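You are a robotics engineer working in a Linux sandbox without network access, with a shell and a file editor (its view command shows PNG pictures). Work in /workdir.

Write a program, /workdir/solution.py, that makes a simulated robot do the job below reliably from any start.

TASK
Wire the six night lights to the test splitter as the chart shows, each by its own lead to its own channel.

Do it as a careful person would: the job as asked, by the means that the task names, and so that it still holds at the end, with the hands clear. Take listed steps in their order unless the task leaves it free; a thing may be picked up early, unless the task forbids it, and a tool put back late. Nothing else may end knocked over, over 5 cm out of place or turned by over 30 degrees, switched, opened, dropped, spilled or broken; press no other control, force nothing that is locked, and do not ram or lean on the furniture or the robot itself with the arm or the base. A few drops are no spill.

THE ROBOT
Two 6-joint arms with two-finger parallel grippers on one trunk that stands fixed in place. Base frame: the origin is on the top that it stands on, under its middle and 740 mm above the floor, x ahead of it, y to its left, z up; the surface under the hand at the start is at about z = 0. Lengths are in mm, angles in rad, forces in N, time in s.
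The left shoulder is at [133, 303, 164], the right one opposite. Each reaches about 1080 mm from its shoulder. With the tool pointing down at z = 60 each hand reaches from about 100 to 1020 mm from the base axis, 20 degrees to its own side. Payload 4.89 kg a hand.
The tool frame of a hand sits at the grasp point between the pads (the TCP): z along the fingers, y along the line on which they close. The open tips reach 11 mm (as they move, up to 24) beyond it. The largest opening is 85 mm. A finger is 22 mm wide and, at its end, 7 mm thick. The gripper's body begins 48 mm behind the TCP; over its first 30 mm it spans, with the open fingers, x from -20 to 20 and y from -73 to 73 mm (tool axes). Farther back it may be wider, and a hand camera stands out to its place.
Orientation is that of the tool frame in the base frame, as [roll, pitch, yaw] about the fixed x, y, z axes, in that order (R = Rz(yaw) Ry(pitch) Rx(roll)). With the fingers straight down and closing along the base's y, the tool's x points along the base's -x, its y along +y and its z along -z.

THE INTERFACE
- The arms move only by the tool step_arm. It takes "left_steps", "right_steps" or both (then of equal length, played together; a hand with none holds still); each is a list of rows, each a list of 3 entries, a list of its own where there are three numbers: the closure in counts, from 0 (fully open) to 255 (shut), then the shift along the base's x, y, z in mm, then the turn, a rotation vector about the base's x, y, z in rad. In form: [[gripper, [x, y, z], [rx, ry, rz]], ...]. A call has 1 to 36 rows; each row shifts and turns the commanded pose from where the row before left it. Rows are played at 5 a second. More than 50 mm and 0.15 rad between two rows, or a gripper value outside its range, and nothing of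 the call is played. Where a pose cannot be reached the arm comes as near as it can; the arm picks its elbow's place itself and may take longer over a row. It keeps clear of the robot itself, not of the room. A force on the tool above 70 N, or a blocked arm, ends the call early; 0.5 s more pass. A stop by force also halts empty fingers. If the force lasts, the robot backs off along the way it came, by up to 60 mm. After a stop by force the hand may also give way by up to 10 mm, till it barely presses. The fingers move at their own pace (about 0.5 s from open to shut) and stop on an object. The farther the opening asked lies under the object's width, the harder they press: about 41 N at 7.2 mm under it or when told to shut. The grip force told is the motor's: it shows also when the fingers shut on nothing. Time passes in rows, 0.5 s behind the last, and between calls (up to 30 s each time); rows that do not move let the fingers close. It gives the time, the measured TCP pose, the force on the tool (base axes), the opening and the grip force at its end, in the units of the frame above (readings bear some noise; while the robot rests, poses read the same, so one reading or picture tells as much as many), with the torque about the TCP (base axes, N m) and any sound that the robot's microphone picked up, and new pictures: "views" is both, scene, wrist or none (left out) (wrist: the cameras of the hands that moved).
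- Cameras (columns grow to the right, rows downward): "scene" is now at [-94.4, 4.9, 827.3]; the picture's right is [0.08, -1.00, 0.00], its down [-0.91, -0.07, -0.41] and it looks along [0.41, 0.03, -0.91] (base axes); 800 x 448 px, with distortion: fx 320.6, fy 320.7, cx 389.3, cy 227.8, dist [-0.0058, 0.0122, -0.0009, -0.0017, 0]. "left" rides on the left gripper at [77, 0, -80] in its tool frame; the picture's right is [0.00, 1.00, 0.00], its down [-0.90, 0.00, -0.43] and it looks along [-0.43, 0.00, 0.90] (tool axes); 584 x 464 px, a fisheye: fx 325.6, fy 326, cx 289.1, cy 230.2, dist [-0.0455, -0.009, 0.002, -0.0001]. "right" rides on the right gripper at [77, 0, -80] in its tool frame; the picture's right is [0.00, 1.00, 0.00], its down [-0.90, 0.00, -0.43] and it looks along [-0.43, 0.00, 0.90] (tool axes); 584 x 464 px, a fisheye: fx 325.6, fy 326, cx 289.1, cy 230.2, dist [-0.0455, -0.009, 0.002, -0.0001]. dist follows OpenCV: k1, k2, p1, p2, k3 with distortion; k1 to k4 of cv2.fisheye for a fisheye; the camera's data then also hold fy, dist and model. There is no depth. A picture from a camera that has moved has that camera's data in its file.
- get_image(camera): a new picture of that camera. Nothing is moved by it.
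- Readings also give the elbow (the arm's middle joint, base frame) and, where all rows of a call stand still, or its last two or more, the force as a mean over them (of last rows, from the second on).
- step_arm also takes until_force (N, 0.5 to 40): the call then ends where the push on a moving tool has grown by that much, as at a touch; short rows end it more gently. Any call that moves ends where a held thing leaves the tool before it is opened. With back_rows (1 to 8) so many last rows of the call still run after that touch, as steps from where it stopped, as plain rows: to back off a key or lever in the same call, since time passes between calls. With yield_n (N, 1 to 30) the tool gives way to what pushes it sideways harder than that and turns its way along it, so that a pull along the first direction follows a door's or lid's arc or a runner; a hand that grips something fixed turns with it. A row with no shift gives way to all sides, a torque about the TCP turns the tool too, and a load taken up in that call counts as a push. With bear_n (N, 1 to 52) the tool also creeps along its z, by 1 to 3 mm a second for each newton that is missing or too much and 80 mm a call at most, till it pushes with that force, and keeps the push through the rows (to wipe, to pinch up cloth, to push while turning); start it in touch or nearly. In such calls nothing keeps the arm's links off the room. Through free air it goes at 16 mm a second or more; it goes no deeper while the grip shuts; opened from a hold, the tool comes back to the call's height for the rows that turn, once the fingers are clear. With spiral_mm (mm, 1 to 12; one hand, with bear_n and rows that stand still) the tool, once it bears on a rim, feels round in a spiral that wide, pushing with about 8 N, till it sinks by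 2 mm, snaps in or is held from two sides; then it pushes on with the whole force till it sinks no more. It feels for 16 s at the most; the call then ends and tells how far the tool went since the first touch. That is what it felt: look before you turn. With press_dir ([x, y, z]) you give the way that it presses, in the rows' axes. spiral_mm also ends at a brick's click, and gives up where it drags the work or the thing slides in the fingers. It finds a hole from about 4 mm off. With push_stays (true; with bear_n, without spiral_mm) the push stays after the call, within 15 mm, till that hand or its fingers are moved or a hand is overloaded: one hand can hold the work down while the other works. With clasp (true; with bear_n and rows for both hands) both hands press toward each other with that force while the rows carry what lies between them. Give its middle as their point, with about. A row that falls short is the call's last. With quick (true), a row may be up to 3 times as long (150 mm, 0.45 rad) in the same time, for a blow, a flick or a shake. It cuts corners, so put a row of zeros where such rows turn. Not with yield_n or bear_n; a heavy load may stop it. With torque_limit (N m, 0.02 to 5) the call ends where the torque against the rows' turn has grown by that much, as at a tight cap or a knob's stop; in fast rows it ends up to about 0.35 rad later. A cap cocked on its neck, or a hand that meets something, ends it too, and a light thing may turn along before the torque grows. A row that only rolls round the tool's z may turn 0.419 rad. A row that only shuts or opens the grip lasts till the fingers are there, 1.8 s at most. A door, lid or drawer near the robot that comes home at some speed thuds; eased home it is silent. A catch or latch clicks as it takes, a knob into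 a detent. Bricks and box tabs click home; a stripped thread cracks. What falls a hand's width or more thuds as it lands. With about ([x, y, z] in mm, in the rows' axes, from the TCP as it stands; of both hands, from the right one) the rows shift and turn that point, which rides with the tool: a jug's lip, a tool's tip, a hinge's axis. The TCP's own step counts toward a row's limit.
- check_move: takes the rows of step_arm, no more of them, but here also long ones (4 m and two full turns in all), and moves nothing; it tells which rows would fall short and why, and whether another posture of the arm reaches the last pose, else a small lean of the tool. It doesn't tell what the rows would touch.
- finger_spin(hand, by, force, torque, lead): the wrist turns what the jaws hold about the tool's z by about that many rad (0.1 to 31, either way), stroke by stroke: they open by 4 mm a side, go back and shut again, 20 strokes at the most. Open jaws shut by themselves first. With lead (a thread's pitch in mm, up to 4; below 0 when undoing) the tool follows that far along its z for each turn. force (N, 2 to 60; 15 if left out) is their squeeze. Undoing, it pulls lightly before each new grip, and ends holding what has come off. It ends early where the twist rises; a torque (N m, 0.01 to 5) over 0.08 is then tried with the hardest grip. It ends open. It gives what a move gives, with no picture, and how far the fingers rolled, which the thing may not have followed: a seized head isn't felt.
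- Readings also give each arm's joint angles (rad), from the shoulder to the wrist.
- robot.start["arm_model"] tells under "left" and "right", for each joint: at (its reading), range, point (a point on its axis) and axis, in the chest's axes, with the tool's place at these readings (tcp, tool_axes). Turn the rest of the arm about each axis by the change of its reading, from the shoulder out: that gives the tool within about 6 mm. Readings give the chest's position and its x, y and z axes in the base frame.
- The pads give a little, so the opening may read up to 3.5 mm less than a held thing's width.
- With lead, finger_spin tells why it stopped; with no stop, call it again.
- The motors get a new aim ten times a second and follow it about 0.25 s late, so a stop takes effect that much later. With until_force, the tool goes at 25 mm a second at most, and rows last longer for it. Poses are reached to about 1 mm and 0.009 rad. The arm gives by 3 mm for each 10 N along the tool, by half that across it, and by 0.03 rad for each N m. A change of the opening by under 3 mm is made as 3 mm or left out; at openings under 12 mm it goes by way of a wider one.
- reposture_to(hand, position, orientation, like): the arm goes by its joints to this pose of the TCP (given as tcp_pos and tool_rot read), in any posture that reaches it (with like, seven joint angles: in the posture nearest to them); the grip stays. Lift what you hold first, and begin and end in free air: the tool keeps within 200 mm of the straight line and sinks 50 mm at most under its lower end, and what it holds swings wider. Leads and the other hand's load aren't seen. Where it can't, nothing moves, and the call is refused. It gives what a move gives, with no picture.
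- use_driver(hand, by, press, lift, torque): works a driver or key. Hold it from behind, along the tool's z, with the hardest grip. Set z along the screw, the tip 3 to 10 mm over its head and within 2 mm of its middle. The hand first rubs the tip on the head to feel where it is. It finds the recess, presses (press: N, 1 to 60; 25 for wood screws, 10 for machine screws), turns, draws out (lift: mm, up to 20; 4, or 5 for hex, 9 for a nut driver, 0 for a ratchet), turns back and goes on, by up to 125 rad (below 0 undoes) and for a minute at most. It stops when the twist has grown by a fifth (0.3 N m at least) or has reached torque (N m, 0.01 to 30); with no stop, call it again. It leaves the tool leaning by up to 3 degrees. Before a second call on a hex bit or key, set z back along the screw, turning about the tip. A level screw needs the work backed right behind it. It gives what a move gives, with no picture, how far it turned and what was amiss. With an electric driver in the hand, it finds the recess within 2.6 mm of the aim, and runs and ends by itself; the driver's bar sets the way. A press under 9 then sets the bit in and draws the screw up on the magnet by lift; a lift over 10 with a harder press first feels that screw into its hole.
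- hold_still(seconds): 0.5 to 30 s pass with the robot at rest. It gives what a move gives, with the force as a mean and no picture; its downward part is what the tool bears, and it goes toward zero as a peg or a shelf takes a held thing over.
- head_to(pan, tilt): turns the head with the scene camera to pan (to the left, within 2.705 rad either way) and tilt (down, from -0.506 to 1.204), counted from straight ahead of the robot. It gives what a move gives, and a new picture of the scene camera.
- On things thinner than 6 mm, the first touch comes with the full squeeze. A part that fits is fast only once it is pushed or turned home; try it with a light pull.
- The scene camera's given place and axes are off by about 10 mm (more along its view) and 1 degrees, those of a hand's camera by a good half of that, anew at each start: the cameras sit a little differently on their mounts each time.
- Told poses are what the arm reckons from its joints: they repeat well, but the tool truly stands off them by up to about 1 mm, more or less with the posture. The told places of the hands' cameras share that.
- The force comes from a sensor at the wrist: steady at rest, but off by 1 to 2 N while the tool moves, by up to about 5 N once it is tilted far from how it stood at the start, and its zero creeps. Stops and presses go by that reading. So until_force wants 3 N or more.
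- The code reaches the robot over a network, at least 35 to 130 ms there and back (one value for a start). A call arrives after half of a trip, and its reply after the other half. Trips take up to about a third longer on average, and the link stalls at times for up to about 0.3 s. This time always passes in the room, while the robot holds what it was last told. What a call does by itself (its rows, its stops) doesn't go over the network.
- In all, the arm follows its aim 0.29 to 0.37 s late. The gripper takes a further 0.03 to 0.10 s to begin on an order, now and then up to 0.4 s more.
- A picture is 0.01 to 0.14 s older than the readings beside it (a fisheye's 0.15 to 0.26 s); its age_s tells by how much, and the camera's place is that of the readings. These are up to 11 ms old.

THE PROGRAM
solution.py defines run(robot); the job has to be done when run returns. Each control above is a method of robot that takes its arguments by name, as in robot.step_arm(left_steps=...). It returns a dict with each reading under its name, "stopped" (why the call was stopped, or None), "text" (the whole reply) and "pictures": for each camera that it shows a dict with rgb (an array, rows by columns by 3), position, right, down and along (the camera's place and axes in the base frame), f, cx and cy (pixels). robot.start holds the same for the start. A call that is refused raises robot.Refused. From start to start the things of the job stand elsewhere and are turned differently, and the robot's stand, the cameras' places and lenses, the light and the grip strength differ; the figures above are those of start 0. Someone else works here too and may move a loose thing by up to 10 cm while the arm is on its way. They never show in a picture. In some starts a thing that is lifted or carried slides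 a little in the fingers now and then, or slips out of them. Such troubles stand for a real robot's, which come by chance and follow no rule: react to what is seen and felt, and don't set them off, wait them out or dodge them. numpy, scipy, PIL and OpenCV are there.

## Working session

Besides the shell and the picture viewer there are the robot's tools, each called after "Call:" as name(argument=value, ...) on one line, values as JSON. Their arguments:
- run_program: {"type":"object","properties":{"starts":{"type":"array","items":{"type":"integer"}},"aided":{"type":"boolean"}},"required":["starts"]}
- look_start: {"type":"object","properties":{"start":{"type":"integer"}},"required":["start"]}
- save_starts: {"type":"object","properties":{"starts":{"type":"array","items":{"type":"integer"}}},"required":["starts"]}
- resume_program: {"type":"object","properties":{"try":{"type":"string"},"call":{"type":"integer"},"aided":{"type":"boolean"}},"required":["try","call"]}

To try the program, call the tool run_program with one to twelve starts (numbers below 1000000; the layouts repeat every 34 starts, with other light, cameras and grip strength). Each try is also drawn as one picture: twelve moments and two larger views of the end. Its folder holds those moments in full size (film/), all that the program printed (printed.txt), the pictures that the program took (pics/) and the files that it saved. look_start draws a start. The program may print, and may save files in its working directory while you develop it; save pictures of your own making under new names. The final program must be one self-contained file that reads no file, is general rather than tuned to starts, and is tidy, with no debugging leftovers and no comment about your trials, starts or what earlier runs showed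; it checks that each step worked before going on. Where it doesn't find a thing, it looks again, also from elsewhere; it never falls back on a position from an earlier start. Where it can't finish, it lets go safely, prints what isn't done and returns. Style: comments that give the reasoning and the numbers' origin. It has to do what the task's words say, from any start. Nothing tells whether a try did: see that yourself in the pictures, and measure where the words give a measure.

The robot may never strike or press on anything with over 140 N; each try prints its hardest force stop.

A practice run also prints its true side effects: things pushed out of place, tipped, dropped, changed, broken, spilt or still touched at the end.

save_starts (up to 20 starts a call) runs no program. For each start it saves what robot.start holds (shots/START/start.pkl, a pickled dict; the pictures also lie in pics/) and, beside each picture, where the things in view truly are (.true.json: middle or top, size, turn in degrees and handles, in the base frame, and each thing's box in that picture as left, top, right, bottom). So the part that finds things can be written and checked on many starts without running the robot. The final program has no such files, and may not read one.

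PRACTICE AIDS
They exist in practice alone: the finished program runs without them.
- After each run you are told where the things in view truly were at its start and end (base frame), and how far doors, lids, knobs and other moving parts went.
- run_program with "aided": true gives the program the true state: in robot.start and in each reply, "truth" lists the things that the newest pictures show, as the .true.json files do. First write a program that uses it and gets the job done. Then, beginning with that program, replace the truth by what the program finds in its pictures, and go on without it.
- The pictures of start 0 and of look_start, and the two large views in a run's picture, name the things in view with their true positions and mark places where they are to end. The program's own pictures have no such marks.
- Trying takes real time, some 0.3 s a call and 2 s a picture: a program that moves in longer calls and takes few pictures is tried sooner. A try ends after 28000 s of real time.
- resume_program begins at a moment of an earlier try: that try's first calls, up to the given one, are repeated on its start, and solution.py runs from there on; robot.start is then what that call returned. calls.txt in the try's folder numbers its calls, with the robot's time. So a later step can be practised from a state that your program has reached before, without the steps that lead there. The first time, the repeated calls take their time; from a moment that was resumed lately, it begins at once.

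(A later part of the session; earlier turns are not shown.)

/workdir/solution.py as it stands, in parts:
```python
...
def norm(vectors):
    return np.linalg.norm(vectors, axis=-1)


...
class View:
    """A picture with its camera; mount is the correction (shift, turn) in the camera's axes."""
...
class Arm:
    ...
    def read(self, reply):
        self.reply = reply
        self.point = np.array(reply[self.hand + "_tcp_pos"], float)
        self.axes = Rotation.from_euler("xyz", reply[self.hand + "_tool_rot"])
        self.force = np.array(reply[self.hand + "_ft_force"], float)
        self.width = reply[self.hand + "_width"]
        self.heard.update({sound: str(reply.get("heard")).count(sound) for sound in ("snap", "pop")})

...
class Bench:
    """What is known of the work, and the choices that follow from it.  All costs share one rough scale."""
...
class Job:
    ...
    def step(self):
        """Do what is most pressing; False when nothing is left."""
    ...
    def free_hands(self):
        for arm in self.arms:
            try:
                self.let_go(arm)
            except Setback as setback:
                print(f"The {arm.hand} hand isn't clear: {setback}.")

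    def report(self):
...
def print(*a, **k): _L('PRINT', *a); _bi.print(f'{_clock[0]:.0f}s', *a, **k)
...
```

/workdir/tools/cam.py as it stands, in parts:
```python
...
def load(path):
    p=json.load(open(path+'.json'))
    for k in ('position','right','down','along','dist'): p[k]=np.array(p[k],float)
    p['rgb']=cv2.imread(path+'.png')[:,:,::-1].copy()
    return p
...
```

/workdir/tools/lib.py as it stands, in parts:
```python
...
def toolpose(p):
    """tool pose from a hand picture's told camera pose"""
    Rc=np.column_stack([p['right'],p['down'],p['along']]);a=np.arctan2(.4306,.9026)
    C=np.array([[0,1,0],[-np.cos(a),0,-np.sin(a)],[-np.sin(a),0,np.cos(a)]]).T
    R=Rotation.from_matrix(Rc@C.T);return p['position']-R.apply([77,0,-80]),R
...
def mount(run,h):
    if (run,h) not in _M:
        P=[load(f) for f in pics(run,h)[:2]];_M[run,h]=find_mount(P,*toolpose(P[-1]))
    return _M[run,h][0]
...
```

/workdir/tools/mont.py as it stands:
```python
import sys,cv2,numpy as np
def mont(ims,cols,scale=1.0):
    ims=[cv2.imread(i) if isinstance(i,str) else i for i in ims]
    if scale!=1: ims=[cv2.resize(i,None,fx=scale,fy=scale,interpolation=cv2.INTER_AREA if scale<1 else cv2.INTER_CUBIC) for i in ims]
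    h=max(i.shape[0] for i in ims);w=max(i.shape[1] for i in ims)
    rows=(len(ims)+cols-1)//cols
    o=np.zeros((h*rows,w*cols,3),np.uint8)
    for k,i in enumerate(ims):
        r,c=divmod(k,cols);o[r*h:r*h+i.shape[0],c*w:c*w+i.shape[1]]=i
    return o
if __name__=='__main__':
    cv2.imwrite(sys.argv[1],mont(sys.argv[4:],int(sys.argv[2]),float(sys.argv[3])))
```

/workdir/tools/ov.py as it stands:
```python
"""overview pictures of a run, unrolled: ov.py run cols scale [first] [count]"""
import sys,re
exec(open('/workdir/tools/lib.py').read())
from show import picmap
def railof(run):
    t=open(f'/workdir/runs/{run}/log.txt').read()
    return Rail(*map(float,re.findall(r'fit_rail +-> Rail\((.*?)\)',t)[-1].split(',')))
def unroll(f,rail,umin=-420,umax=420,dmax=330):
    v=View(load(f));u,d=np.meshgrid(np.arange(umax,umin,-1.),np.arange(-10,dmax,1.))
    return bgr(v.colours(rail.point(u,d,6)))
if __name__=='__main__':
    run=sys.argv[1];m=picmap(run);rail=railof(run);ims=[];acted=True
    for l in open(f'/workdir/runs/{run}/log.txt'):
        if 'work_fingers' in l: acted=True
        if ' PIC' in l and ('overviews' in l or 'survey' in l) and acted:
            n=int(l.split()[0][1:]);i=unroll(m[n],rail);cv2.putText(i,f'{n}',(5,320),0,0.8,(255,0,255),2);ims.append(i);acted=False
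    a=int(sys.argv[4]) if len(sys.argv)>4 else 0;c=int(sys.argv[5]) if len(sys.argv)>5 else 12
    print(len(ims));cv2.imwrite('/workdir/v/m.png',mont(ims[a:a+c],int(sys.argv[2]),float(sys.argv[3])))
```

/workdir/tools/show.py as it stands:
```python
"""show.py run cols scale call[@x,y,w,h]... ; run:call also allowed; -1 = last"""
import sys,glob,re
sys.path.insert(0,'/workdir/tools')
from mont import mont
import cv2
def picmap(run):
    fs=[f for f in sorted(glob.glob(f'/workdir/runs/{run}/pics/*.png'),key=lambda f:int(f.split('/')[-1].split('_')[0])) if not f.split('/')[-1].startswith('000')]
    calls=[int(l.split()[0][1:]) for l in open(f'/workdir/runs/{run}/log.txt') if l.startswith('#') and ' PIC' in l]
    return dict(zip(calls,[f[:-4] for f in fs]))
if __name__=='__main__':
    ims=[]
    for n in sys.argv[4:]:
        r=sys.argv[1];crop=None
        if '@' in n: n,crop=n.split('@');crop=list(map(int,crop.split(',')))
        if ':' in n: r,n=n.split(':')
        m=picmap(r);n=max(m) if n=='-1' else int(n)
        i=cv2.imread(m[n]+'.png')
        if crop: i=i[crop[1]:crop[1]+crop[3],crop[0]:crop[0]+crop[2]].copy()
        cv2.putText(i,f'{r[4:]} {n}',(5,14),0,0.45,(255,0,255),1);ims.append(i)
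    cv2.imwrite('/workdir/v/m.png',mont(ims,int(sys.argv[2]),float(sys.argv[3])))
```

```bash
cd /workdir && python3 -m pyflakes solution.py | head -3; cat > tools/mock.py <<'EOF'
"""kinematic mock to exercise the code paths offline"""
exec(open('/workdir/tools/lib.py').read())
from show import picmap
from ov import railof
import random,sys
run_='014_start30';m=picmap(run_);t=open(f'/workdir/runs/{run_}/log.txt').read()
n=[int(l.split()[0][1:]) for l in t.splitlines() if ' PIC' in l and 'survey' in l][0]
pic=load(m[n]);h=m[n].split('_')[-1];mt=mount(run_,h);rail=railof(run_)
st=pickle.load(open('/workdir/shots/30/start.pkl','rb'))
random.seed(int(sys.argv[1]))
class R:
    start=st
    class Refused(Exception): pass
    s=dict(st);want=12
    def check_move(self,**k): return {'text':''}
    def step_arm(self,views=None,until_force=None,yield_n=None,**k):
        (hand,rows),=k.items();hand=hand[:-6];assert 0<len(rows)<=36
        p=np.array(self.s[hand+'_tcp_pos'],float);a=Rotation.from_euler('xyz',self.s[hand+'_tool_rot'])
        for g,d,r in rows:
            assert norm(np.array(d))<=50 and norm(np.array(r))<=0.15,(d,r)
            if until_force and until_force>=12 and norm(np.array(d))<1.6: continue
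            p+=d;a=Rotation.from_rotvec(r)*a
        w=self.want if g==255 else 85*(1-g/255)
        stop='x' if until_force and random.random()<0.08 else None
        self.s=dict(self.s,**{hand+'_tcp_pos':p,hand+'_tool_rot':a.as_euler('xyz'),hand+'_width':w,'stopped':stop,'pictures':{hand:pic},
          'heard':'snap' if until_force and until_force>18 and random.random()<.3 else 'pop' if random.random()<.004 else None})
        return self.s
r=R();job=Job(r);job.rail=rail
job.bench=Bench(job.arms,rail,{'blue':(0,8),'black':(1,6),'red':(2,7),'green':(3,11),'yellow':(4,9),'white':(5,10)})
V=View(pic,mt);pt,ax=toolpose(pic);Arm.view=lambda s:V;Arm.finger_tips=lambda s:pt+ax.apply([[11,43,11],[11,-43,11]])
_t=Job.take
def take(hold):
    r.want=random.choice([hold.spot.width if hold.spot.plug else random.choice([2,7])]*5+[0,19]);print(' take',hold.arm.hand,hold.colour,hold.spot.kind,bool(hold.spot.plug),hold.socket,round(hold.cost,1),r.want);_t(hold)
Job.take=staticmethod(take)
for i in range(30):
    t0=time.process_time()
    try:
        if not job.step(): break
    except Setback as e: print('again',e);job.free_hands()
    print(i,round(time.process_time()-t0,1),job.bench.seated,job.bench.fast)
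job.report()
EOF
timeout 550 python3 tools/mock.py 1 2>&1 | tail -70 | cut -c1-150
```

```text
 take left black flat True 1 0.0 17.0
0 4.2 {1} {1}
 take left black round True 6 0.0 12.0
1 4.0 {1, 6} {1, 6}
 take left blue flat True 0 0.0 17.0
2 4.7 {0, 1, 6} {0, 1, 6}
 take left blue round True 8 0.0 19
again the fingers are 19 mm apart, not square on the blue lead
3 3.9 {0, 1, 6} {0, 1, 6}
 take left blue round True 8 2.5 19
again the fingers are 19 mm apart, not square on the blue lead
4 4.2 {0, 1, 6} {0, 1, 6}
 take left blue round True 8 10.0 12.0
5 3.6 {0, 1, 6, 8} {0, 1, 6, 8}
 take left green flat True 3 0.0 17.0
6 3.3 {0, 1, 3, 6, 8} {0, 1, 3, 6, 8}
 take left green flat True 3 14.0 17.0
7 2.1 {0, 1, 3, 6, 8} {0, 1, 3, 6, 8}
 take left green flat True 3 14.0 17.0
8 2.1 {0, 1, 3, 6, 8} {0, 1, 3, 6, 8}
 take left green flat True 3 14.0 0
again the fingers are 0 mm apart, not square on the green lead
9 2.1 {0, 1, 3, 6, 8} {0, 1, 6, 8}
 take left green flat False 3 0.0 2
10 0.0 {0, 1, 6, 8} {0, 1, 6, 8}
 take left green flat True 3 0.0 17.0
11 3.4 {0, 1, 3, 6, 8} {0, 1, 3, 6, 8}
 take left green flat True 3 16.5 19
again the fingers are 19 mm apart, not square on the green lead
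12 1.9 {0, 1, 3, 6, 8} {0, 1, 6, 8}
 take left green flat False 3 0.0 19
13 0.0 {0, 1, 3, 6, 8} {0, 1, 3, 6, 8}
 take left green round True 11 8.6 19
again the fingers are 19 mm apart, not square on the green lead
14 3.0 {0, 1, 3, 6, 8} {0, 1, 3, 6, 8}
 take right red flat True 2 0.0 19
again the fingers are 19 mm apart, not square on the red lead
15 3.6 {0, 1, 3, 6, 8} {0, 1, 3, 6, 8}
 take right red flat True 2 2.5 17.0
again the right arm was stopped: x
16 3.4 {0, 1, 3, 6, 8} {0, 1, 3, 6, 8}
 take right red flat True 2 10.0 17.0
17 3.3 {0, 1, 2, 3, 6, 8} {0, 1, 2, 3, 6, 8}
 take right red round True 7 14.8 12.0
18 2.8 {0, 1, 2, 3, 6, 7, 8} {0, 1, 2, 3, 6, 7, 8}
 take right yellow flat True 4 0.0 17.0
again the right arm was stopped: x
19 3.8 {0, 1, 2, 3, 6, 7, 8} {0, 1, 2, 3, 6, 7, 8}
 take right yellow flat True 4 2.5 17.0
20 3.4 {0, 1, 2, 3, 4, 6, 7, 8} {0, 1, 2, 3, 4, 6, 7, 8}
21 0.6 {0, 1, 2, 3, 4, 6, 7, 8} set()
 take left blue flat False 0 0.0 2
22 0.0 {1, 2, 3, 4, 6, 7, 8} set()
 take left black flat False 1 0.0 7
23 0.0 {1, 2, 3, 4, 6, 7, 8} {1}
 take left red flat False 2 0.0 7
24 0.0 {1, 2, 3, 4, 6, 7, 8} {1, 2}
 take left green flat False 3 0.0 2
25 0.0 {1, 2, 4, 6, 7, 8} {1, 2}
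 take left blue round False 8 0.0 7
26 0.0 {1, 2, 4, 6, 7, 8} {8, 1, 2}
 take left yellow flat False 4 0.0 19
27 0.0 {1, 2, 4, 6, 7, 8} {8, 1, 2, 4}
 take left black round False 6 0.0 2
28 0.0 {1, 2, 4, 7, 8} {8, 1, 2, 4}
 take left red round False 7 0.0 7
29 0.0 {1, 2, 4, 7, 8} {1, 2, 4, 7, 8}
Not done: the blue lead's flat plug, the black lead's round plug, the green lead's flat plug, the green lead's round plug, the yellow lead's round plu
python3.13: No module named pyflakes
```

Call:
run_program(starts=[3,14,35,38,51,57,59,66,47,41,43,64], aided=true)

```text
start 3: the program ran to its end; ended at 1330 s after 566 calls; force stops 0; side effects: none; picture: runs/016_start3/film.png
truly, at the start (base frame, mm): black lead middle [334.0, 1.0, 2.0]; black flat plug middle [321.0, 105.0, 6.0], turned 167.0 degrees; black round plug middle [359.0, 96.0, 6.0], turned 167.0 degrees; red lead middle [223.0, 258.0, 2.0]; red flat plug middle [186.0, 369.0, 6.0], turned -171.0 degrees; red round plug middle [225.0, 376.0, 6.0], turned -171.0 degrees; blue lead middle [411.0, -173.0, 2.0]; blue flat plug middle [361.0, -70.0, 6.0], turned -157.0 degrees; blue round plug middle [398.0, -55.0, 6.0], turned -157.0 degrees; yellow lead middle [256.0, -170.0, 2.0]; yellow flat plug middle [244.0, -54.0, 6.0], turned 176.0 degrees; yellow round plug middle [284.0, -56.0, 6.0], turned 176.0 degrees; white lead middle [282.0, 91.0, 2.0]; white flat plug middle [290.0, 202.0, 6.0], turned 178.0 degrees; white round plug middle [330.0, 200.0, 6.0], turned 178.0 degrees; green lead middle [399.0, 277.0, 2.0]
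truly, at the end (base frame, mm): black lead middle [380.0, 307.0, 27.0]; black flat plug middle [431.0, 177.0, 33.0], turned -90.0 degrees; black round plug middle [430.0, 467.0, 33.0], turned -88.0 degrees; red lead middle [382.0, 236.0, 22.0]; red flat plug middle [431.0, 145.0, 33.0], turned 92.0 degrees; red round plug middle [431.0, 375.0, 33.0], turned 91.0 degrees; blue lead middle [343.0, 219.0, 15.0]; blue flat plug middle [431.0, 208.0, 32.0], turned -90.0 degrees; blue round plug middle [430.0, 282.0, 33.0], turned -90.0 degrees; yellow lead middle [321.0, 26.0, 11.0]; yellow flat plug middle [431.0, 84.0, 33.0], turned 90.0 degrees; yellow round plug middle [431.0, -22.0, 33.0], turned 90.0 degrees; white lead middle [328.0, -18.0, 15.0]; white flat plug middle [431.0, 52.0, 34.0], turned 91.0 degrees; white round plug middle [431.0, -115.0, 33.0], turned 90.0 degrees; green lead middle [391.0, -57.0, 21.0]
706s Trying again: a finger came down on something.
1239s Trying again: the fingers are 19.4 mm apart, not square on the black lead.
1262s Trying again: the fingers are 17.9 mm apart, not square on the black lead.
1330s All six lights are wired.

start 14: the program ran to its end; ended at 1404 s after 616 calls; force stops 0; side effects: none; picture: runs/016_start14/film.png
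truly, at the start (base frame, mm): black lead middle [349.0, 72.0, 2.0]; black flat plug middle [284.0, 165.0, 6.0], turned -149.0 degrees; black round plug middle [318.0, 186.0, 6.0], turned -149.0 degrees; red lead middle [238.0, 189.0, 2.0]; red flat plug middle [174.0, 287.0, 6.0], turned -157.0 degrees; red round plug middle [211.0, 303.0, 6.0], turned -157.0 degrees; blue lead middle [292.0, -251.0, 2.0]; blue flat plug middle [281.0, -137.0, 6.0], turned 179.0 degrees; blue round plug middle [321.0, -138.0, 6.0], turned 179.0 degrees; yellow lead middle [190.0, -145.0, 2.0]; yellow flat plug middle [124.0, -48.0, 6.0], turned -155.0 degrees; yellow round plug middle [158.0, -33.0, 6.0], turned -158.0 degrees; white lead middle [192.0, -31.0, 2.0]; white flat plug middle [130.0, 69.0, 6.0], turned -158.0 degrees; white round plug middle [168.0, 83.0, 6.0], turned -158.0 degrees; green lead middle [322.0, 183.0, 7.0]
truly, at the end (base frame, mm): black lead middle [307.0, 273.0, 14.0]; black flat plug middle [381.0, 126.0, 33.0], turned -89.0 degrees; black round plug middle [381.0, 418.0, 33.0], turned 89.0 degrees; red lead middle [238.0, 189.0, 2.0]; red flat plug middle [174.0, 287.0, 6.0], turned -157.0 degrees; red round plug middle [211.0, 303.0, 6.0], turned -157.0 degrees; blue lead middle [277.0, 195.0, 17.0]; blue flat plug middle [381.0, 158.0, 34.0], turned 90.0 degrees; blue round plug middle [381.0, 232.0, 33.0], turned 90.0 degrees; yellow lead middle [198.0, -139.0, 2.0]; yellow flat plug middle [124.0, -46.0, 6.0], turned -154.0 degrees; yellow round plug middle [157.0, -31.0, 6.0], turned -151.0 degrees; white lead middle [193.0, -30.0, 2.0]; white flat plug middle [130.0, 69.0, 6.0], turned -158.0 degrees; white round plug middle [167.0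, 84.0, 6.0], turned -158.0 degrees; green lead middle [305.0, -120.0, 11.0]
465s yanked 0
1404s CAP

start 35: the program ran to its end; ended at 813 s after 333 calls; force stops 0; side effects: none; picture: runs/016_start35/film.png
truly, at the start (base frame, mm): black lead middle [309.0, 411.0, 2.0]; black flat plug middle [317.0, 528.0, 6.0], turned 166.0 degrees; black round plug middle [356.0, 518.0, 6.0], turned 166.0 degrees; red lead middle [160.0, 619.0, 2.0]; red flat plug middle [173.0, 736.0, 6.0], turned 164.0 degrees; red round plug middle [211.0, 725.0, 6.0], turned 164.0 degrees; blue lead middle [410.0, 143.0, 2.0]; blue flat plug middle [368.0, 251.0, 6.0], turned -166.0 degrees; blue round plug middle [407.0, 261.0, 6.0], turned -166.0 degrees; yellow lead middle [172.0, 178.0, 2.0]; yellow flat plug middle [203.0, 291.0, 6.0], turned 155.0 degrees; yellow round plug middle [240.0, 274.0, 6.0], turned 155.0 degrees; white lead middle [236.0, 357.0, 3.0]; white flat plug middle [191.0, 455.0, 6.0], turned -164.0 degrees; white round plug middle [229.0, 466.0, 6.0], turned -164.0 degrees; green lead middle [342.0, 615.0, 2.0]
truly, at the end (base frame, mm): black lead middle [356.0, 624.0, 15.0]; black flat plug middle [431.0, 477.0, 32.0], turned 88.0 degrees; black round plug middle [431.0, 768.0, 33.0], turned -89.0 degrees; red lead middle [336.0, 564.0, 23.0]; red flat plug middle [431.0, 445.0, 33.0], turned 90.0 degrees; red round plug middle [431.0, 675.0, 33.0], turned -90.0 degrees; blue lead middle [320.0, 552.0, 22.0]; blue flat plug middle [431.0, 507.0, 33.0], turned 90.0 degrees; blue round plug middle [431.0, 582.0, 33.0], turned -90.0 degrees; yellow lead middle [320.0, 332.0, 14.0]; yellow flat plug middle [431.0, 384.0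, 33.0], turned 89.0 degrees; yellow round plug middle [431.0, 278.0, 33.0], turned 90.0 degrees; white lead middle [348.0, 278.0, 24.0]; white flat plug middle [431.0, 353.0, 33.0], turned 90.0 degrees; white round plug middle [431.0, 185.0, 33.0], turned -90.0 degrees; green lead middle [369.0, 255.0, 13.0]
813s All six lights are wired.

start 38: the program ran to its end; ended at 1401 s after 708 calls; force stops 0; side effects: none; picture: runs/016_start38/film.png
truly, at the start (base frame, mm): black lead middle [336.0, 398.0, 2.0]; black flat plug middle [280.0, 500.0, 6.0], turned -161.0 degrees; black round plug middle [318.0, 513.0, 6.0], turned -161.0 degrees; red lead middle [61.0, 611.0, 2.0]; red flat plug middle [54.0, 727.0, 6.0], turned 173.0 degrees; red round plug middle [94.0, 723.0, 6.0], turned 173.0 degrees; blue lead middle [348.0, 190.0, 2.0]; blue flat plug middle [331.0, 306.0, 6.0], turned 178.0 degrees; blue round plug middle [371.0, 305.0, 6.0], turned 178.0 degrees; yellow lead middle [240.0, 205.0, 2.0]; yellow flat plug middle [163.0, 293.0, 6.0], turned -149.0 degrees; yellow round plug middle [197.0, 314.0, 6.0], turned -149.0 degrees; white lead middle [212.0, 382.0, 2.0]; white flat plug middle [189.0, 499.0, 6.0], turned 167.0 degrees; white round plug middle [228.0, 490.0, 6.0], turned 167.0 degrees; green lead middle [358.0, 631.0, 2.0]
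truly, at the end (base frame, mm): black lead middle [304.0, 674.0, 13.0]; black flat plug middle [380.0, 528.0, 32.0], turned -93.0 degrees; black round plug middle [381.0, 818.0, 33.0], turned 91.0 degrees; red lead middle [291.0, 610.0, 28.0]; red flat plug middle [381.0, 495.0, 33.0], turned 90.0 degrees; red round plug middle [381.0, 725.0, 33.0], turned 90.0 degrees; blue lead middle [271.0, 596.0, 23.0]; blue flat plug middle [381.0, 557.0, 33.0], turned 90.0 degrees; blue round plug middle [381.0, 632.0, 33.0], turned -89.0 degrees; yellow lead middle [271.0, 360.0, 18.0]; yellow flat plug middle [381.0, 433.0, 33.0], turned 91.0 degrees; yellow round plug middle [381.0, 328.0, 33.0], turned 91.0 degrees; white lead middle [224.0, 157.0, 14.0]; white flat plug middle [204.0, 175.0, 11.0], turned 88.0 degrees; white round plug middle [326.0, 218.0, 10.0], turned 73.0 degrees; green lead middle [316.0, 302.0, 15.0]
678s Trying again: no hold on the white lead was confirmed.
776s Trying again: no hold on the white lead was confirmed.
1149s Trying again: the fingers are 19.2 mm apart, not square on the white lead.
1175s Trying again: the fingers are 20.0 mm apart, not square on the white lead.
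1202s Trying again: the fingers are 19.5 mm apart, not square on the white lead.
1226s Trying again: the fingers are 11.2 mm apart, not square on the white lead.
1249s Trying again: the fingers are 10.8 mm apart, not square on the white lead.
1274s Trying again: the fingers are 19.2 mm apart, not square on the white lead.
1298s Trying again: the fingers are 18.5 mm apart, not square on the white lead.
1321s Trying again: the fingers are 20.0 mm apart, not square on the white lead.
1344s Trying again: the fingers are 19.2 mm apart, not square on the white lead.
1369s Trying again: the fingers are 19.5 mm apart, not square on the white lead.
1392s Trying again: the fingers are 11.2 mm apart, not square on the white lead.
1401s CAP

start 51: the program ran to its end; ended at 701 s after 313 calls; force stops 0; side effects: none; picture: runs/016_start51/film.png
truly, at the start (base frame, mm): black lead middle [301.0, 382.0, 2.0]; black flat plug middle [344.0, 490.0, 6.0], turned 149.0 degrees; black round plug middle [378.0, 470.0, 6.0], turned 149.0 degrees; red lead middle [172.0, 597.0, 2.0]; red flat plug middle [138.0, 709.0, 6.0], turned -173.0 degrees; red round plug middle [178.0, 714.0, 6.0], turned -173.0 degrees; blue lead middle [336.0, 124.0, 2.0]; blue flat plug middle [329.0, 240.0, 6.0], turned 174.0 degrees; blue round plug middle [368.0, 236.0, 6.0], turned 174.0 degrees; yellow lead middle [220.0, 167.0, 2.0]; yellow flat plug middle [228.0, 283.0, 6.0], turned 166.0 degrees; yellow round plug middle [267.0, 274.0, 6.0], turned 166.0 degrees; white lead middle [194.0, 350.0, 2.0]; white flat plug middle [234.0, 459.0, 6.0], turned 150.0 degrees; white round plug middle [269.0, 439.0, 6.0], turned 150.0 degrees; green lead middle [411.0, 656.0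, 2.0]
truly, at the end (base frame, mm): black lead middle [356.0, 623.0, 15.0]; black flat plug middle [431.0, 477.0, 33.0], turned 88.0 degrees; red lead middle [336.0, 564.0, 22.0]; red flat plug middle [431.0, 445.0, 33.0], turned 90.0 degrees; red round plug middle [431.0, 675.0, 33.0], turned -90.0 degrees; blue lead middle [320.0, 552.0, 22.0]; blue flat plug middle [431.0, 507.0, 33.0], turned 90.0 degrees; blue round plug middle [431.0, 582.0, 33.0], turned -90.0 degrees; yellow lead middle [320.0, 334.0, 12.0]; yellow flat plug middle [431.0, 384.0, 33.0], turned 88.0 degrees; yellow round plug middle [431.0, 278.0, 33.0], turned 90.0 degrees; white lead middle [401.0, 249.0, 20.0]; white flat plug middle [431.0, 352.0, 33.0], turned 91.0 degrees; white round plug middle [431.0, 185.0, 33.0], turned 91.0 degrees; green lead middle [367.0, 253.0, 16.0]; green flat plug middle [431.0, 414.0, 33.0], turned 92.0 degrees
701s All six lights are wired.

start 57: the program ran to its end; ended at 827 s after 311 calls; force stops 0; side effects: none; picture: runs/016_start57/film.png
truly, at the start (base frame, mm): black lead middle [408.0, 419.0, 2.0]; black flat plug middle [370.0, 528.0, 6.0], turned -168.0 degrees; black round plug middle [409.0, 536.0, 6.0], turned -168.0 degrees; red lead middle [120.0, 615.0, 2.0]; red flat plug middle [152.0, 728.0, 6.0], turned 154.0 degrees; red round plug middle [188.0, 711.0, 6.0], turned 154.0 degrees; blue lead middle [359.0, 100.0, 2.0]; blue flat plug middle [356.0, 212.0, 6.0], turned -178.0 degrees; blue round plug middle [396.0, 214.0, 6.0], turned -178.0 degrees; yellow lead middle [220.0, 186.0, 2.0]; yellow flat plug middle [170.0, 292.0, 6.0], turned -164.0 degrees; yellow round plug middle [209.0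, 302.0, 6.0], turned -164.0 degrees; white lead middle [279.0, 278.0, 2.0]; white flat plug middle [235.0, 385.0, 6.0], turned -168.0 degrees; white round plug middle [274.0, 394.0, 6.0], turned -168.0 degrees; green lead middle [357.0, 576.0, 2.0]
truly, at the end (base frame, mm): black lead middle [355.0, 623.0, 19.0]; black flat plug middle [430.0, 478.0, 32.0], turned 87.0 degrees; black round plug middle [431.0, 768.0, 33.0], turned -90.0 degrees; red lead middle [333.0, 564.0, 33.0]; red flat plug middle [431.0, 446.0, 33.0], turned 90.0 degrees; red round plug middle [431.0, 675.0, 33.0], turned -89.0 degrees; blue lead middle [335.0, 562.0, 26.0]; blue flat plug middle [431.0, 507.0, 33.0], turned 91.0 degrees; blue round plug middle [431.0, 582.0, 33.0], turned -90.0 degrees; yellow lead middle [320.0, 334.0, 14.0]; yellow flat plug middle [431.0, 384.0, 33.0], turned 90.0 degrees; yellow round plug middle [431.0, 278.0, 33.0], turned 90.0 degrees; white lead middle [353.0, 258.0, 15.0]; white flat plug middle [431.0, 352.0, 33.0], turned 92.0 degrees; white round plug middle [431.0, 185.0, 33.0], turned 90.0 degrees; green lead middle [368.0, 254.0, 17.0]
827s All six lights are wired.

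start 59: the program ran to its end; ended at 866 s after 359 calls; force stops 0; side effects: none; picture: runs/016_start59/film.png
truly, at the start (base frame, mm): black lead middle [401.0, 394.0, 3.0]; black flat plug middle [380.0, 509.0, 6.0], turned -179.0 degrees; black round plug middle [420.0, 509.0, 6.0], turned -179.0 degrees; red lead middle [202.0, 562.0, 2.0]; red flat plug middle [136.0, 659.0, 6.0], turned -156.0 degrees; red round plug middle [173.0, 676.0, 6.0], turned -156.0 degrees; blue lead middle [365.0, 89.0, 2.0]; blue flat plug middle [367.0, 187.0, 6.0], turned -165.0 degrees; blue round plug middle [405.0, 198.0, 6.0], turned -165.0 degrees; yellow lead middle [156.0, 256.0, 2.0]; yellow flat plug middle [149.0, 373.0, 6.0], turned 174.0 degrees; yellow round plug middle [189.0, 369.0, 6.0], turned 174.0 degrees; white lead middle [251.0, 271.0, 2.0]; white flat plug middle [223.0, 384.0, 6.0], turned -176.0 degrees; white round plug middle [263.0, 387.0, 6.0], turned -176.0 degrees; green lead middle [361.0, 551.0, 2.0]
truly, at the end (base frame, mm): black lead middle [355.0, 622.0, 20.0]; black flat plug middle [431.0, 477.0, 33.0], turned 88.0 degrees; red lead middle [374.0, 531.0, 29.0]; red flat plug middle [431.0, 445.0, 33.0], turned 90.0 degrees; red round plug middle [431.0, 675.0, 33.0], turned -89.0 degrees; blue lead middle [329.0, 536.0, 13.0]; blue flat plug middle [431.0, 508.0, 34.0], turned 89.0 degrees; blue round plug middle [431.0, 582.0, 33.0], turned 91.0 degrees; yellow lead middle [343.0, 291.0, 25.0]; yellow flat plug middle [431.0, 384.0, 33.0], turned 90.0 degrees; yellow round plug middle [431.0, 278.0, 33.0], turned -90.0 degrees; white lead middle [402.0, 245.0, 13.0]; white flat plug middle [431.0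, 352.0, 33.0], turned 92.0 degrees; white round plug middle [431.0, 185.0, 33.0], turned 90.0 degrees; green lead middle [367.0, 253.0, 15.0]; green flat plug middle [431.0, 414.0, 33.0], turned 92.0 degrees
531s Trying again: the right arm was stopped: stopped in row 12 (right hand): the force on the tool changed by as much as was asked; the commanded pose now lies on the row's line, as far along as the tool got.
866s All six lights are wired.

start 66: the program ran to its end; ended at 898 s after 345 calls; force stops 0; side effects: none; picture: runs/016_start66/film.png
truly, at the start (base frame, mm): black lead middle [306.0, 399.0, 2.0]; black flat plug middle [320.0, 517.0, 6.0], turned 155.0 degrees; black round plug middle [356.0, 500.0, 6.0], turned 155.0 degrees; red lead middle [158.0, 572.0, 2.0]; red flat plug middle [118.0, 682.0, 6.0], turned -170.0 degrees; red round plug middle [157.0, 689.0, 6.0], turned -170.0 degrees; blue lead middle [412.0, 172.0, 2.0]; blue flat plug middle [361.0, 274.0, 6.0], turned -155.0 degrees; blue round plug middle [397.0, 291.0, 6.0], turned -155.0 degrees; yellow lead middle [160.0, 191.0, 2.0]; yellow flat plug middle [166.0, 307.0, 6.0], turned 167.0 degrees; yellow round plug middle [205.0, 299.0, 6.0], turned 167.0 degrees; white lead middle [251.0, 295.0, 2.0]; white flat plug middle [224.0, 408.0, 6.0], turned -176.0 degrees; white round plug middle [264.0, 411.0, 6.0], turned -176.0 degrees; green lead middle [387.0, 616.0, 2.0]
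truly, at the end (base frame, mm): black lead middle [350.0, 626.0, 18.0]; black flat plug middle [430.0, 478.0, 32.0], turned -94.0 degrees; red lead middle [335.0, 563.0, 22.0]; red flat plug middle [431.0, 446.0, 33.0], turned 89.0 degrees; red round plug middle [431.0, 675.0, 33.0], turned -90.0 degrees; blue lead middle [320.0, 552.0, 20.0]; blue flat plug middle [431.0, 508.0, 33.0], turned 88.0 degrees; blue round plug middle [431.0, 582.0, 33.0], turned -90.0 degrees; yellow lead middle [320.0, 335.0, 13.0]; yellow flat plug middle [430.0, 384.0, 33.0], turned 91.0 degrees; yellow round plug middle [431.0, 278.0, 33.0], turned 90.0 degrees; white lead middle [326.0, 270.0, 13.0]; white flat plug middle [431.0, 352.0, 33.0], turned 93.0 degrees; white round plug middle [431.0, 185.0, 33.0], turned 90.0 degrees; green lead middle [367.0, 252.0, 15.0]; green flat plug middle [431.0, 414.0, 33.0], turned 93.0 degrees
898s All six lights are wired.

start 47: the program ran to its end; ended at 969 s after 353 calls; force stops 0; side effects: none; picture: runs/016_start47/film.png
truly, at the start (base frame, mm): black lead middle [313.0, 336.0, 2.0]; black flat plug middle [308.0, 453.0, 6.0], turned 173.0 degrees; black round plug middle [347.0, 448.0, 6.0], turned 173.0 degrees; red lead middle [49.0, 600.0, 2.0]; red flat plug middle [96.0, 707.0, 6.0], turned 146.0 degrees; red round plug middle [130.0, 685.0, 6.0], turned 146.0 degrees; blue lead middle [359.0, 133.0, 2.0]; blue flat plug middle [333.0, 245.0, 6.0], turned -174.0 degrees; blue round plug middle [370.0, 250.0, 6.0], turned -177.0 degrees; yellow lead middle [216.0, 110.0, 2.0]; yellow flat plug middle [230.0, 226.0, 6.0], turned 163.0 degrees; yellow round plug middle [268.0, 215.0, 6.0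], turned 163.0 degrees; white lead middle [177.0, 231.0, 2.0]; white flat plug middle [177.0, 347.0, 6.0], turned 170.0 degrees; white round plug middle [217.0, 340.0, 6.0], turned 170.0 degrees; green lead middle [281.0, 512.0, 2.0]
truly, at the end (base frame, mm): black lead middle [339.0, 562.0, 21.0]; black flat plug middle [381.0, 427.0, 33.0], turned -93.0 degrees; black round plug middle [381.0, 718.0, 33.0], turned 91.0 degrees; red lead middle [284.0, 518.0, 35.0]; red flat plug middle [381.0, 396.0, 33.0], turned 89.0 degrees; red round plug middle [381.0, 625.0, 33.0], turned -90.0 degrees; blue lead middle [286.0, 517.0, 23.0]; blue flat plug middle [381.0, 457.0, 33.0], turned 90.0 degrees; blue round plug middle [381.0, 532.0, 33.0], turned -90.0 degrees; yellow lead middle [270.0, 281.0, 14.0]; yellow flat plug middle [380.0, 335.0, 33.0], turned 86.0 degrees; yellow round plug middle [381.0, 228.0, 33.0], turned 90.0 degrees; white lead middle [281.0, 206.0, 27.0]; white flat plug middle [381.0, 303.0, 33.0], turned -90.0 degrees; white round plug middle [381.0, 135.0, 33.0], turned 90.0 degrees; green lead middle [343.0, 194.0, 21.0]
969s All six lights are wired.

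start 41: the program ran to its end; ended at 830 s after 320 calls; force stops 0; side effects: none; picture: runs/016_start41/film.png
truly, at the start (base frame, mm): black lead middle [406.0, 330.0, 2.0]; black flat plug middle [347.0, 423.0, 6.0], turned -144.0 degrees; black round plug middle [379.0, 446.0, 6.0], turned -144.0 degrees; red lead middle [254.0, 536.0, 2.0]; red flat plug middle [235.0, 652.0, 6.0], turned 179.0 degrees; red round plug middle [275.0, 652.0, 6.0], turned 179.0 degrees; blue lead middle [366.0, 72.0, 2.0]; blue flat plug middle [329.0, 183.0, 6.0], turned -171.0 degrees; blue round plug middle [368.0, 189.0, 6.0], turned -171.0 degrees; yellow lead middle [214.0, 68.0, 2.0]; yellow flat plug middle [187.0, 182.0, 6.0], turned -177.0 degrees; yellow round plug middle [227.0, 185.0, 6.0], turned -177.0 degrees; white lead middle [227.0, 270.0, 2.0]; white flat plug middle [189.0, 383.0, 6.0], turned 172.0 degrees; white round plug middle [229.0, 378.0, 6.0], turned 172.0 degrees; green lead middle [320.0, 516.0, 4.0]
truly, at the end (base frame, mm): black lead middle [357.0, 523.0, 12.0]; black flat plug middle [431.0, 377.0, 33.0], turned -92.0 degrees; black round plug middle [431.0, 668.0, 33.0], turned 91.0 degrees; red lead middle [335.0, 463.0, 18.0]; red flat plug middle [431.0, 346.0, 33.0], turned 90.0 degrees; red round plug middle [431.0, 575.0, 33.0], turned -90.0 degrees; blue lead middle [327.0, 434.0, 13.0]; blue flat plug middle [431.0, 408.0, 33.0], turned 90.0 degrees; blue round plug middle [431.0, 482.0, 33.0], turned 90.0 degrees; yellow lead middle [319.0, 227.0, 13.0]; yellow flat plug middle [430.0, 284.0, 33.0], turned 89.0 degrees; yellow round plug middle [431.0, 178.0, 33.0], turned 90.0 degrees; white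 lead middle [327.0, 155.0, 15.0]; white flat plug middle [431.0, 253.0, 33.0], turned 90.0 degrees; white round plug middle [431.0, 85.0, 33.0], turned 90.0 degrees; green lead middle [382.0, 157.0, 16.0]
830s All six lights are wired.

start 43: the program ran to its end; ended at 1400 s after 537 calls; force stops 0; side effects: none; picture: runs/016_start43/film.png
truly, at the start (base frame, mm): black lead middle [322.0, 263.0, 4.0]; black flat plug middle [358.0, 373.0, 6.0], turned 152.0 degrees; black round plug middle [393.0, 355.0, 6.0], turned 152.0 degrees; red lead middle [242.0, 536.0, 2.0]; red flat plug middle [189.0, 640.0, 6.0], turned -163.0 degrees; red round plug middle [227.0, 652.0, 6.0], turned -163.0 degrees; blue lead middle [345.0, -1.0, 2.0]; blue flat plug middle [342.0, 113.0, 6.0], turned 176.0 degrees; blue round plug middle [382.0, 111.0, 6.0], turned 176.0 degrees; yellow lead middle [259.0, -14.0, 3.0]; yellow flat plug middle [257.0, 94.0, 6.0], turned 172.0 degrees; yellow round plug middle [297.0, 89.0, 6.0], turned 172.0 degrees; white lead middle [292.0, 255.0, 4.0]; white flat plug middle [221.0, 346.0, 6.0], turned -155.0 degrees; white round plug middle [256.0, 366.0, 6.0], turned -154.0 degrees; green lead middle [329.0, 479.0, 2.0]
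truly, at the end (base frame, mm): black lead middle [314.0, 535.0, 12.0]; black flat plug middle [284.0, 395.0, 12.0], turned 98.0 degrees; black round plug middle [431.0, 668.0, 33.0], turned 89.0 degrees; red lead middle [336.0, 459.0, 26.0]; red flat plug middle [431.0, 346.0, 33.0], turned -92.0 degrees; red round plug middle [431.0, 575.0, 33.0], turned -90.0 degrees; blue lead middle [360.0, 425.0, 55.0]; blue flat plug middle [431.0, 408.0, 33.0], turned 90.0 degrees; blue round plug middle [431.0, 481.0, 33.0], turned 92.0 degrees; yellow lead middle [327.0, 220.0, 12.0]; yellow flat plug middle [431.0, 283.0, 33.0], turned 90.0 degrees; yellow round plug middle [431.0, 178.0, 33.0], turned 90.0 degrees; white lead middle [276.0, 66.0, 24.0]; white flat plug middle [304.0, 172.0, 10.0], turned -164.0 degrees; white round plug middle [298.0, 64.0, 8.0], turned -173.0 degrees; green lead middle [366.0, 152.0, 15.0]
527s Trying again: the left arm was stopped: stopped in row 9 (left hand): the force on the tool changed by as much as was asked; the commanded pose now lies on the row's line, as far along as the tool got.
594s Trying again: the left arm was stopped: stopped in row 9 (left hand): the force on the tool changed by as much as was asked; the commanded pose now lies on the row's line, as far along as the tool got.
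662s Trying again: the left arm was stopped: stopped in row 23 (left hand): the force on the tool changed by as much as was asked; the commanded pose now lies on the row's line, as far along as the tool got.
1020s Trying again: the left arm was stopped: stopped in row 11 (left hand): the force on the tool changed by as much as was asked; the commanded pose now lies on the row's line, as far along as the tool got.
1069s Trying again: the left arm was stopped: stopped in row 12 (left hand): the force on the tool changed by as much as was asked; the commanded pose now lies on the row's line, as far along as the tool got.
1111s Trying again: the left arm was stopped: stopped in row 10 (left hand): the force on the tool changed by as much as was asked; the commanded pose now lies on the row's line, as far along as the tool got.
1164s Trying again: the left arm was stopped: stopped in row 10 (left hand): the force on the tool changed by as much as was asked; the commanded pose now lies on the row's line, as far along as the tool got.
1219s Trying again: the left arm was stopped: stopped in row 11 (left hand): the force on the tool changed by as much as was asked; the commanded pose now lies on the row's line, as far along as the tool got.
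1336s Trying again: the fingers are 10.8 mm apart, not square on the black lead.
1368s Trying again: the fingers are 10.8 mm apart, not square on the black lead.
1391s Trying again: the fingers are 10.8 mm apart, not square on the black lead.
1400s CAP

start 64: the program ran to its end; ended at 1400 s after 564 calls; force stops 0; side effects: none; picture: runs/016_start64/film.png
truly, at the start (base frame, mm): black lead middle [342.0, 25.0, 2.0]; black flat plug middle [325.0, 123.0, 6.0], turned -177.0 degrees; black round plug middle [365.0, 126.0, 6.0], turned -177.0 degrees; red lead middle [275.0, 261.0, 4.0]; red flat plug middle [237.0, 370.0, 6.0], turned -170.0 degrees; red round plug middle [271.0, 379.0, 6.0], turned -176.0 degrees; blue lead middle [365.0, -166.0, 2.0]; blue flat plug middle [342.0, -52.0, 6.0], turned -178.0 degrees; blue round plug middle [382.0, -51.0, 6.0], turned -178.0 degrees; yellow lead middle [257.0, -183.0, 2.0]; yellow flat plug middle [223.0, -71.0, 6.0], turned -173.0 degrees; yellow round plug middle [263.0, -66.0, 6.0], turned -173.0 degrees; white lead middle [256.0, 2.0, 4.0]; white flat plug middle [208.0, 87.0, 6.0], turned 174.0 degrees; white round plug middle [248.0, 83.0, 6.0], turned 174.0 degrees; green lead middle [289.0, 269.0, 4.0]
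truly, at the end (base frame, mm): black lead middle [367.0, 332.0, 15.0]; black flat plug middle [430.0, 178.0, 33.0], turned 86.0 degrees; red lead middle [343.0, 261.0, 17.0]; red flat plug middle [431.0, 146.0, 33.0], turned 89.0 degrees; red round plug middle [431.0, 375.0, 32.0], turned -88.0 degrees; blue lead middle [319.0, 253.0, 21.0]; blue flat plug middle [430.0, 207.0, 33.0], turned 90.0 degrees; blue round plug middle [431.0, 282.0, 33.0], turned -90.0 degrees; yellow lead middle [322.0, 19.0, 26.0]; yellow flat plug middle [430.0, 82.0, 33.0], turned 94.0 degrees; yellow round plug middle [431.0, -22.0, 33.0], turned 90.0 degrees; white lead middle [352.0, -64.0, 42.0]; white flat plug middle [431.0, 52.0, 33.0], turned 92.0 degrees; white round plug middle [431.0, -115.0, 33.0], turned 90.0 degrees; green lead middle [392.0, -45.0, 40.0]; green flat plug middle [431.0, 114.0, 33.0], turned 92.0 degrees
493s Trying again: the fingers are 11.5 mm apart, not square on the red lead.
529s Trying again: the fingers are 11.5 mm apart, not square on the red lead.
580s Trying again: no hold on the red lead was confirmed.
824s Trying again: the left arm was stopped: stopped in row 5 (left hand): the force on the tool changed by as much as was asked; the commanded pose now lies on the row's line, as far along as the tool got.
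1036s Trying again: the red round plug didn't go in.
1400s All six lights are wired.
```

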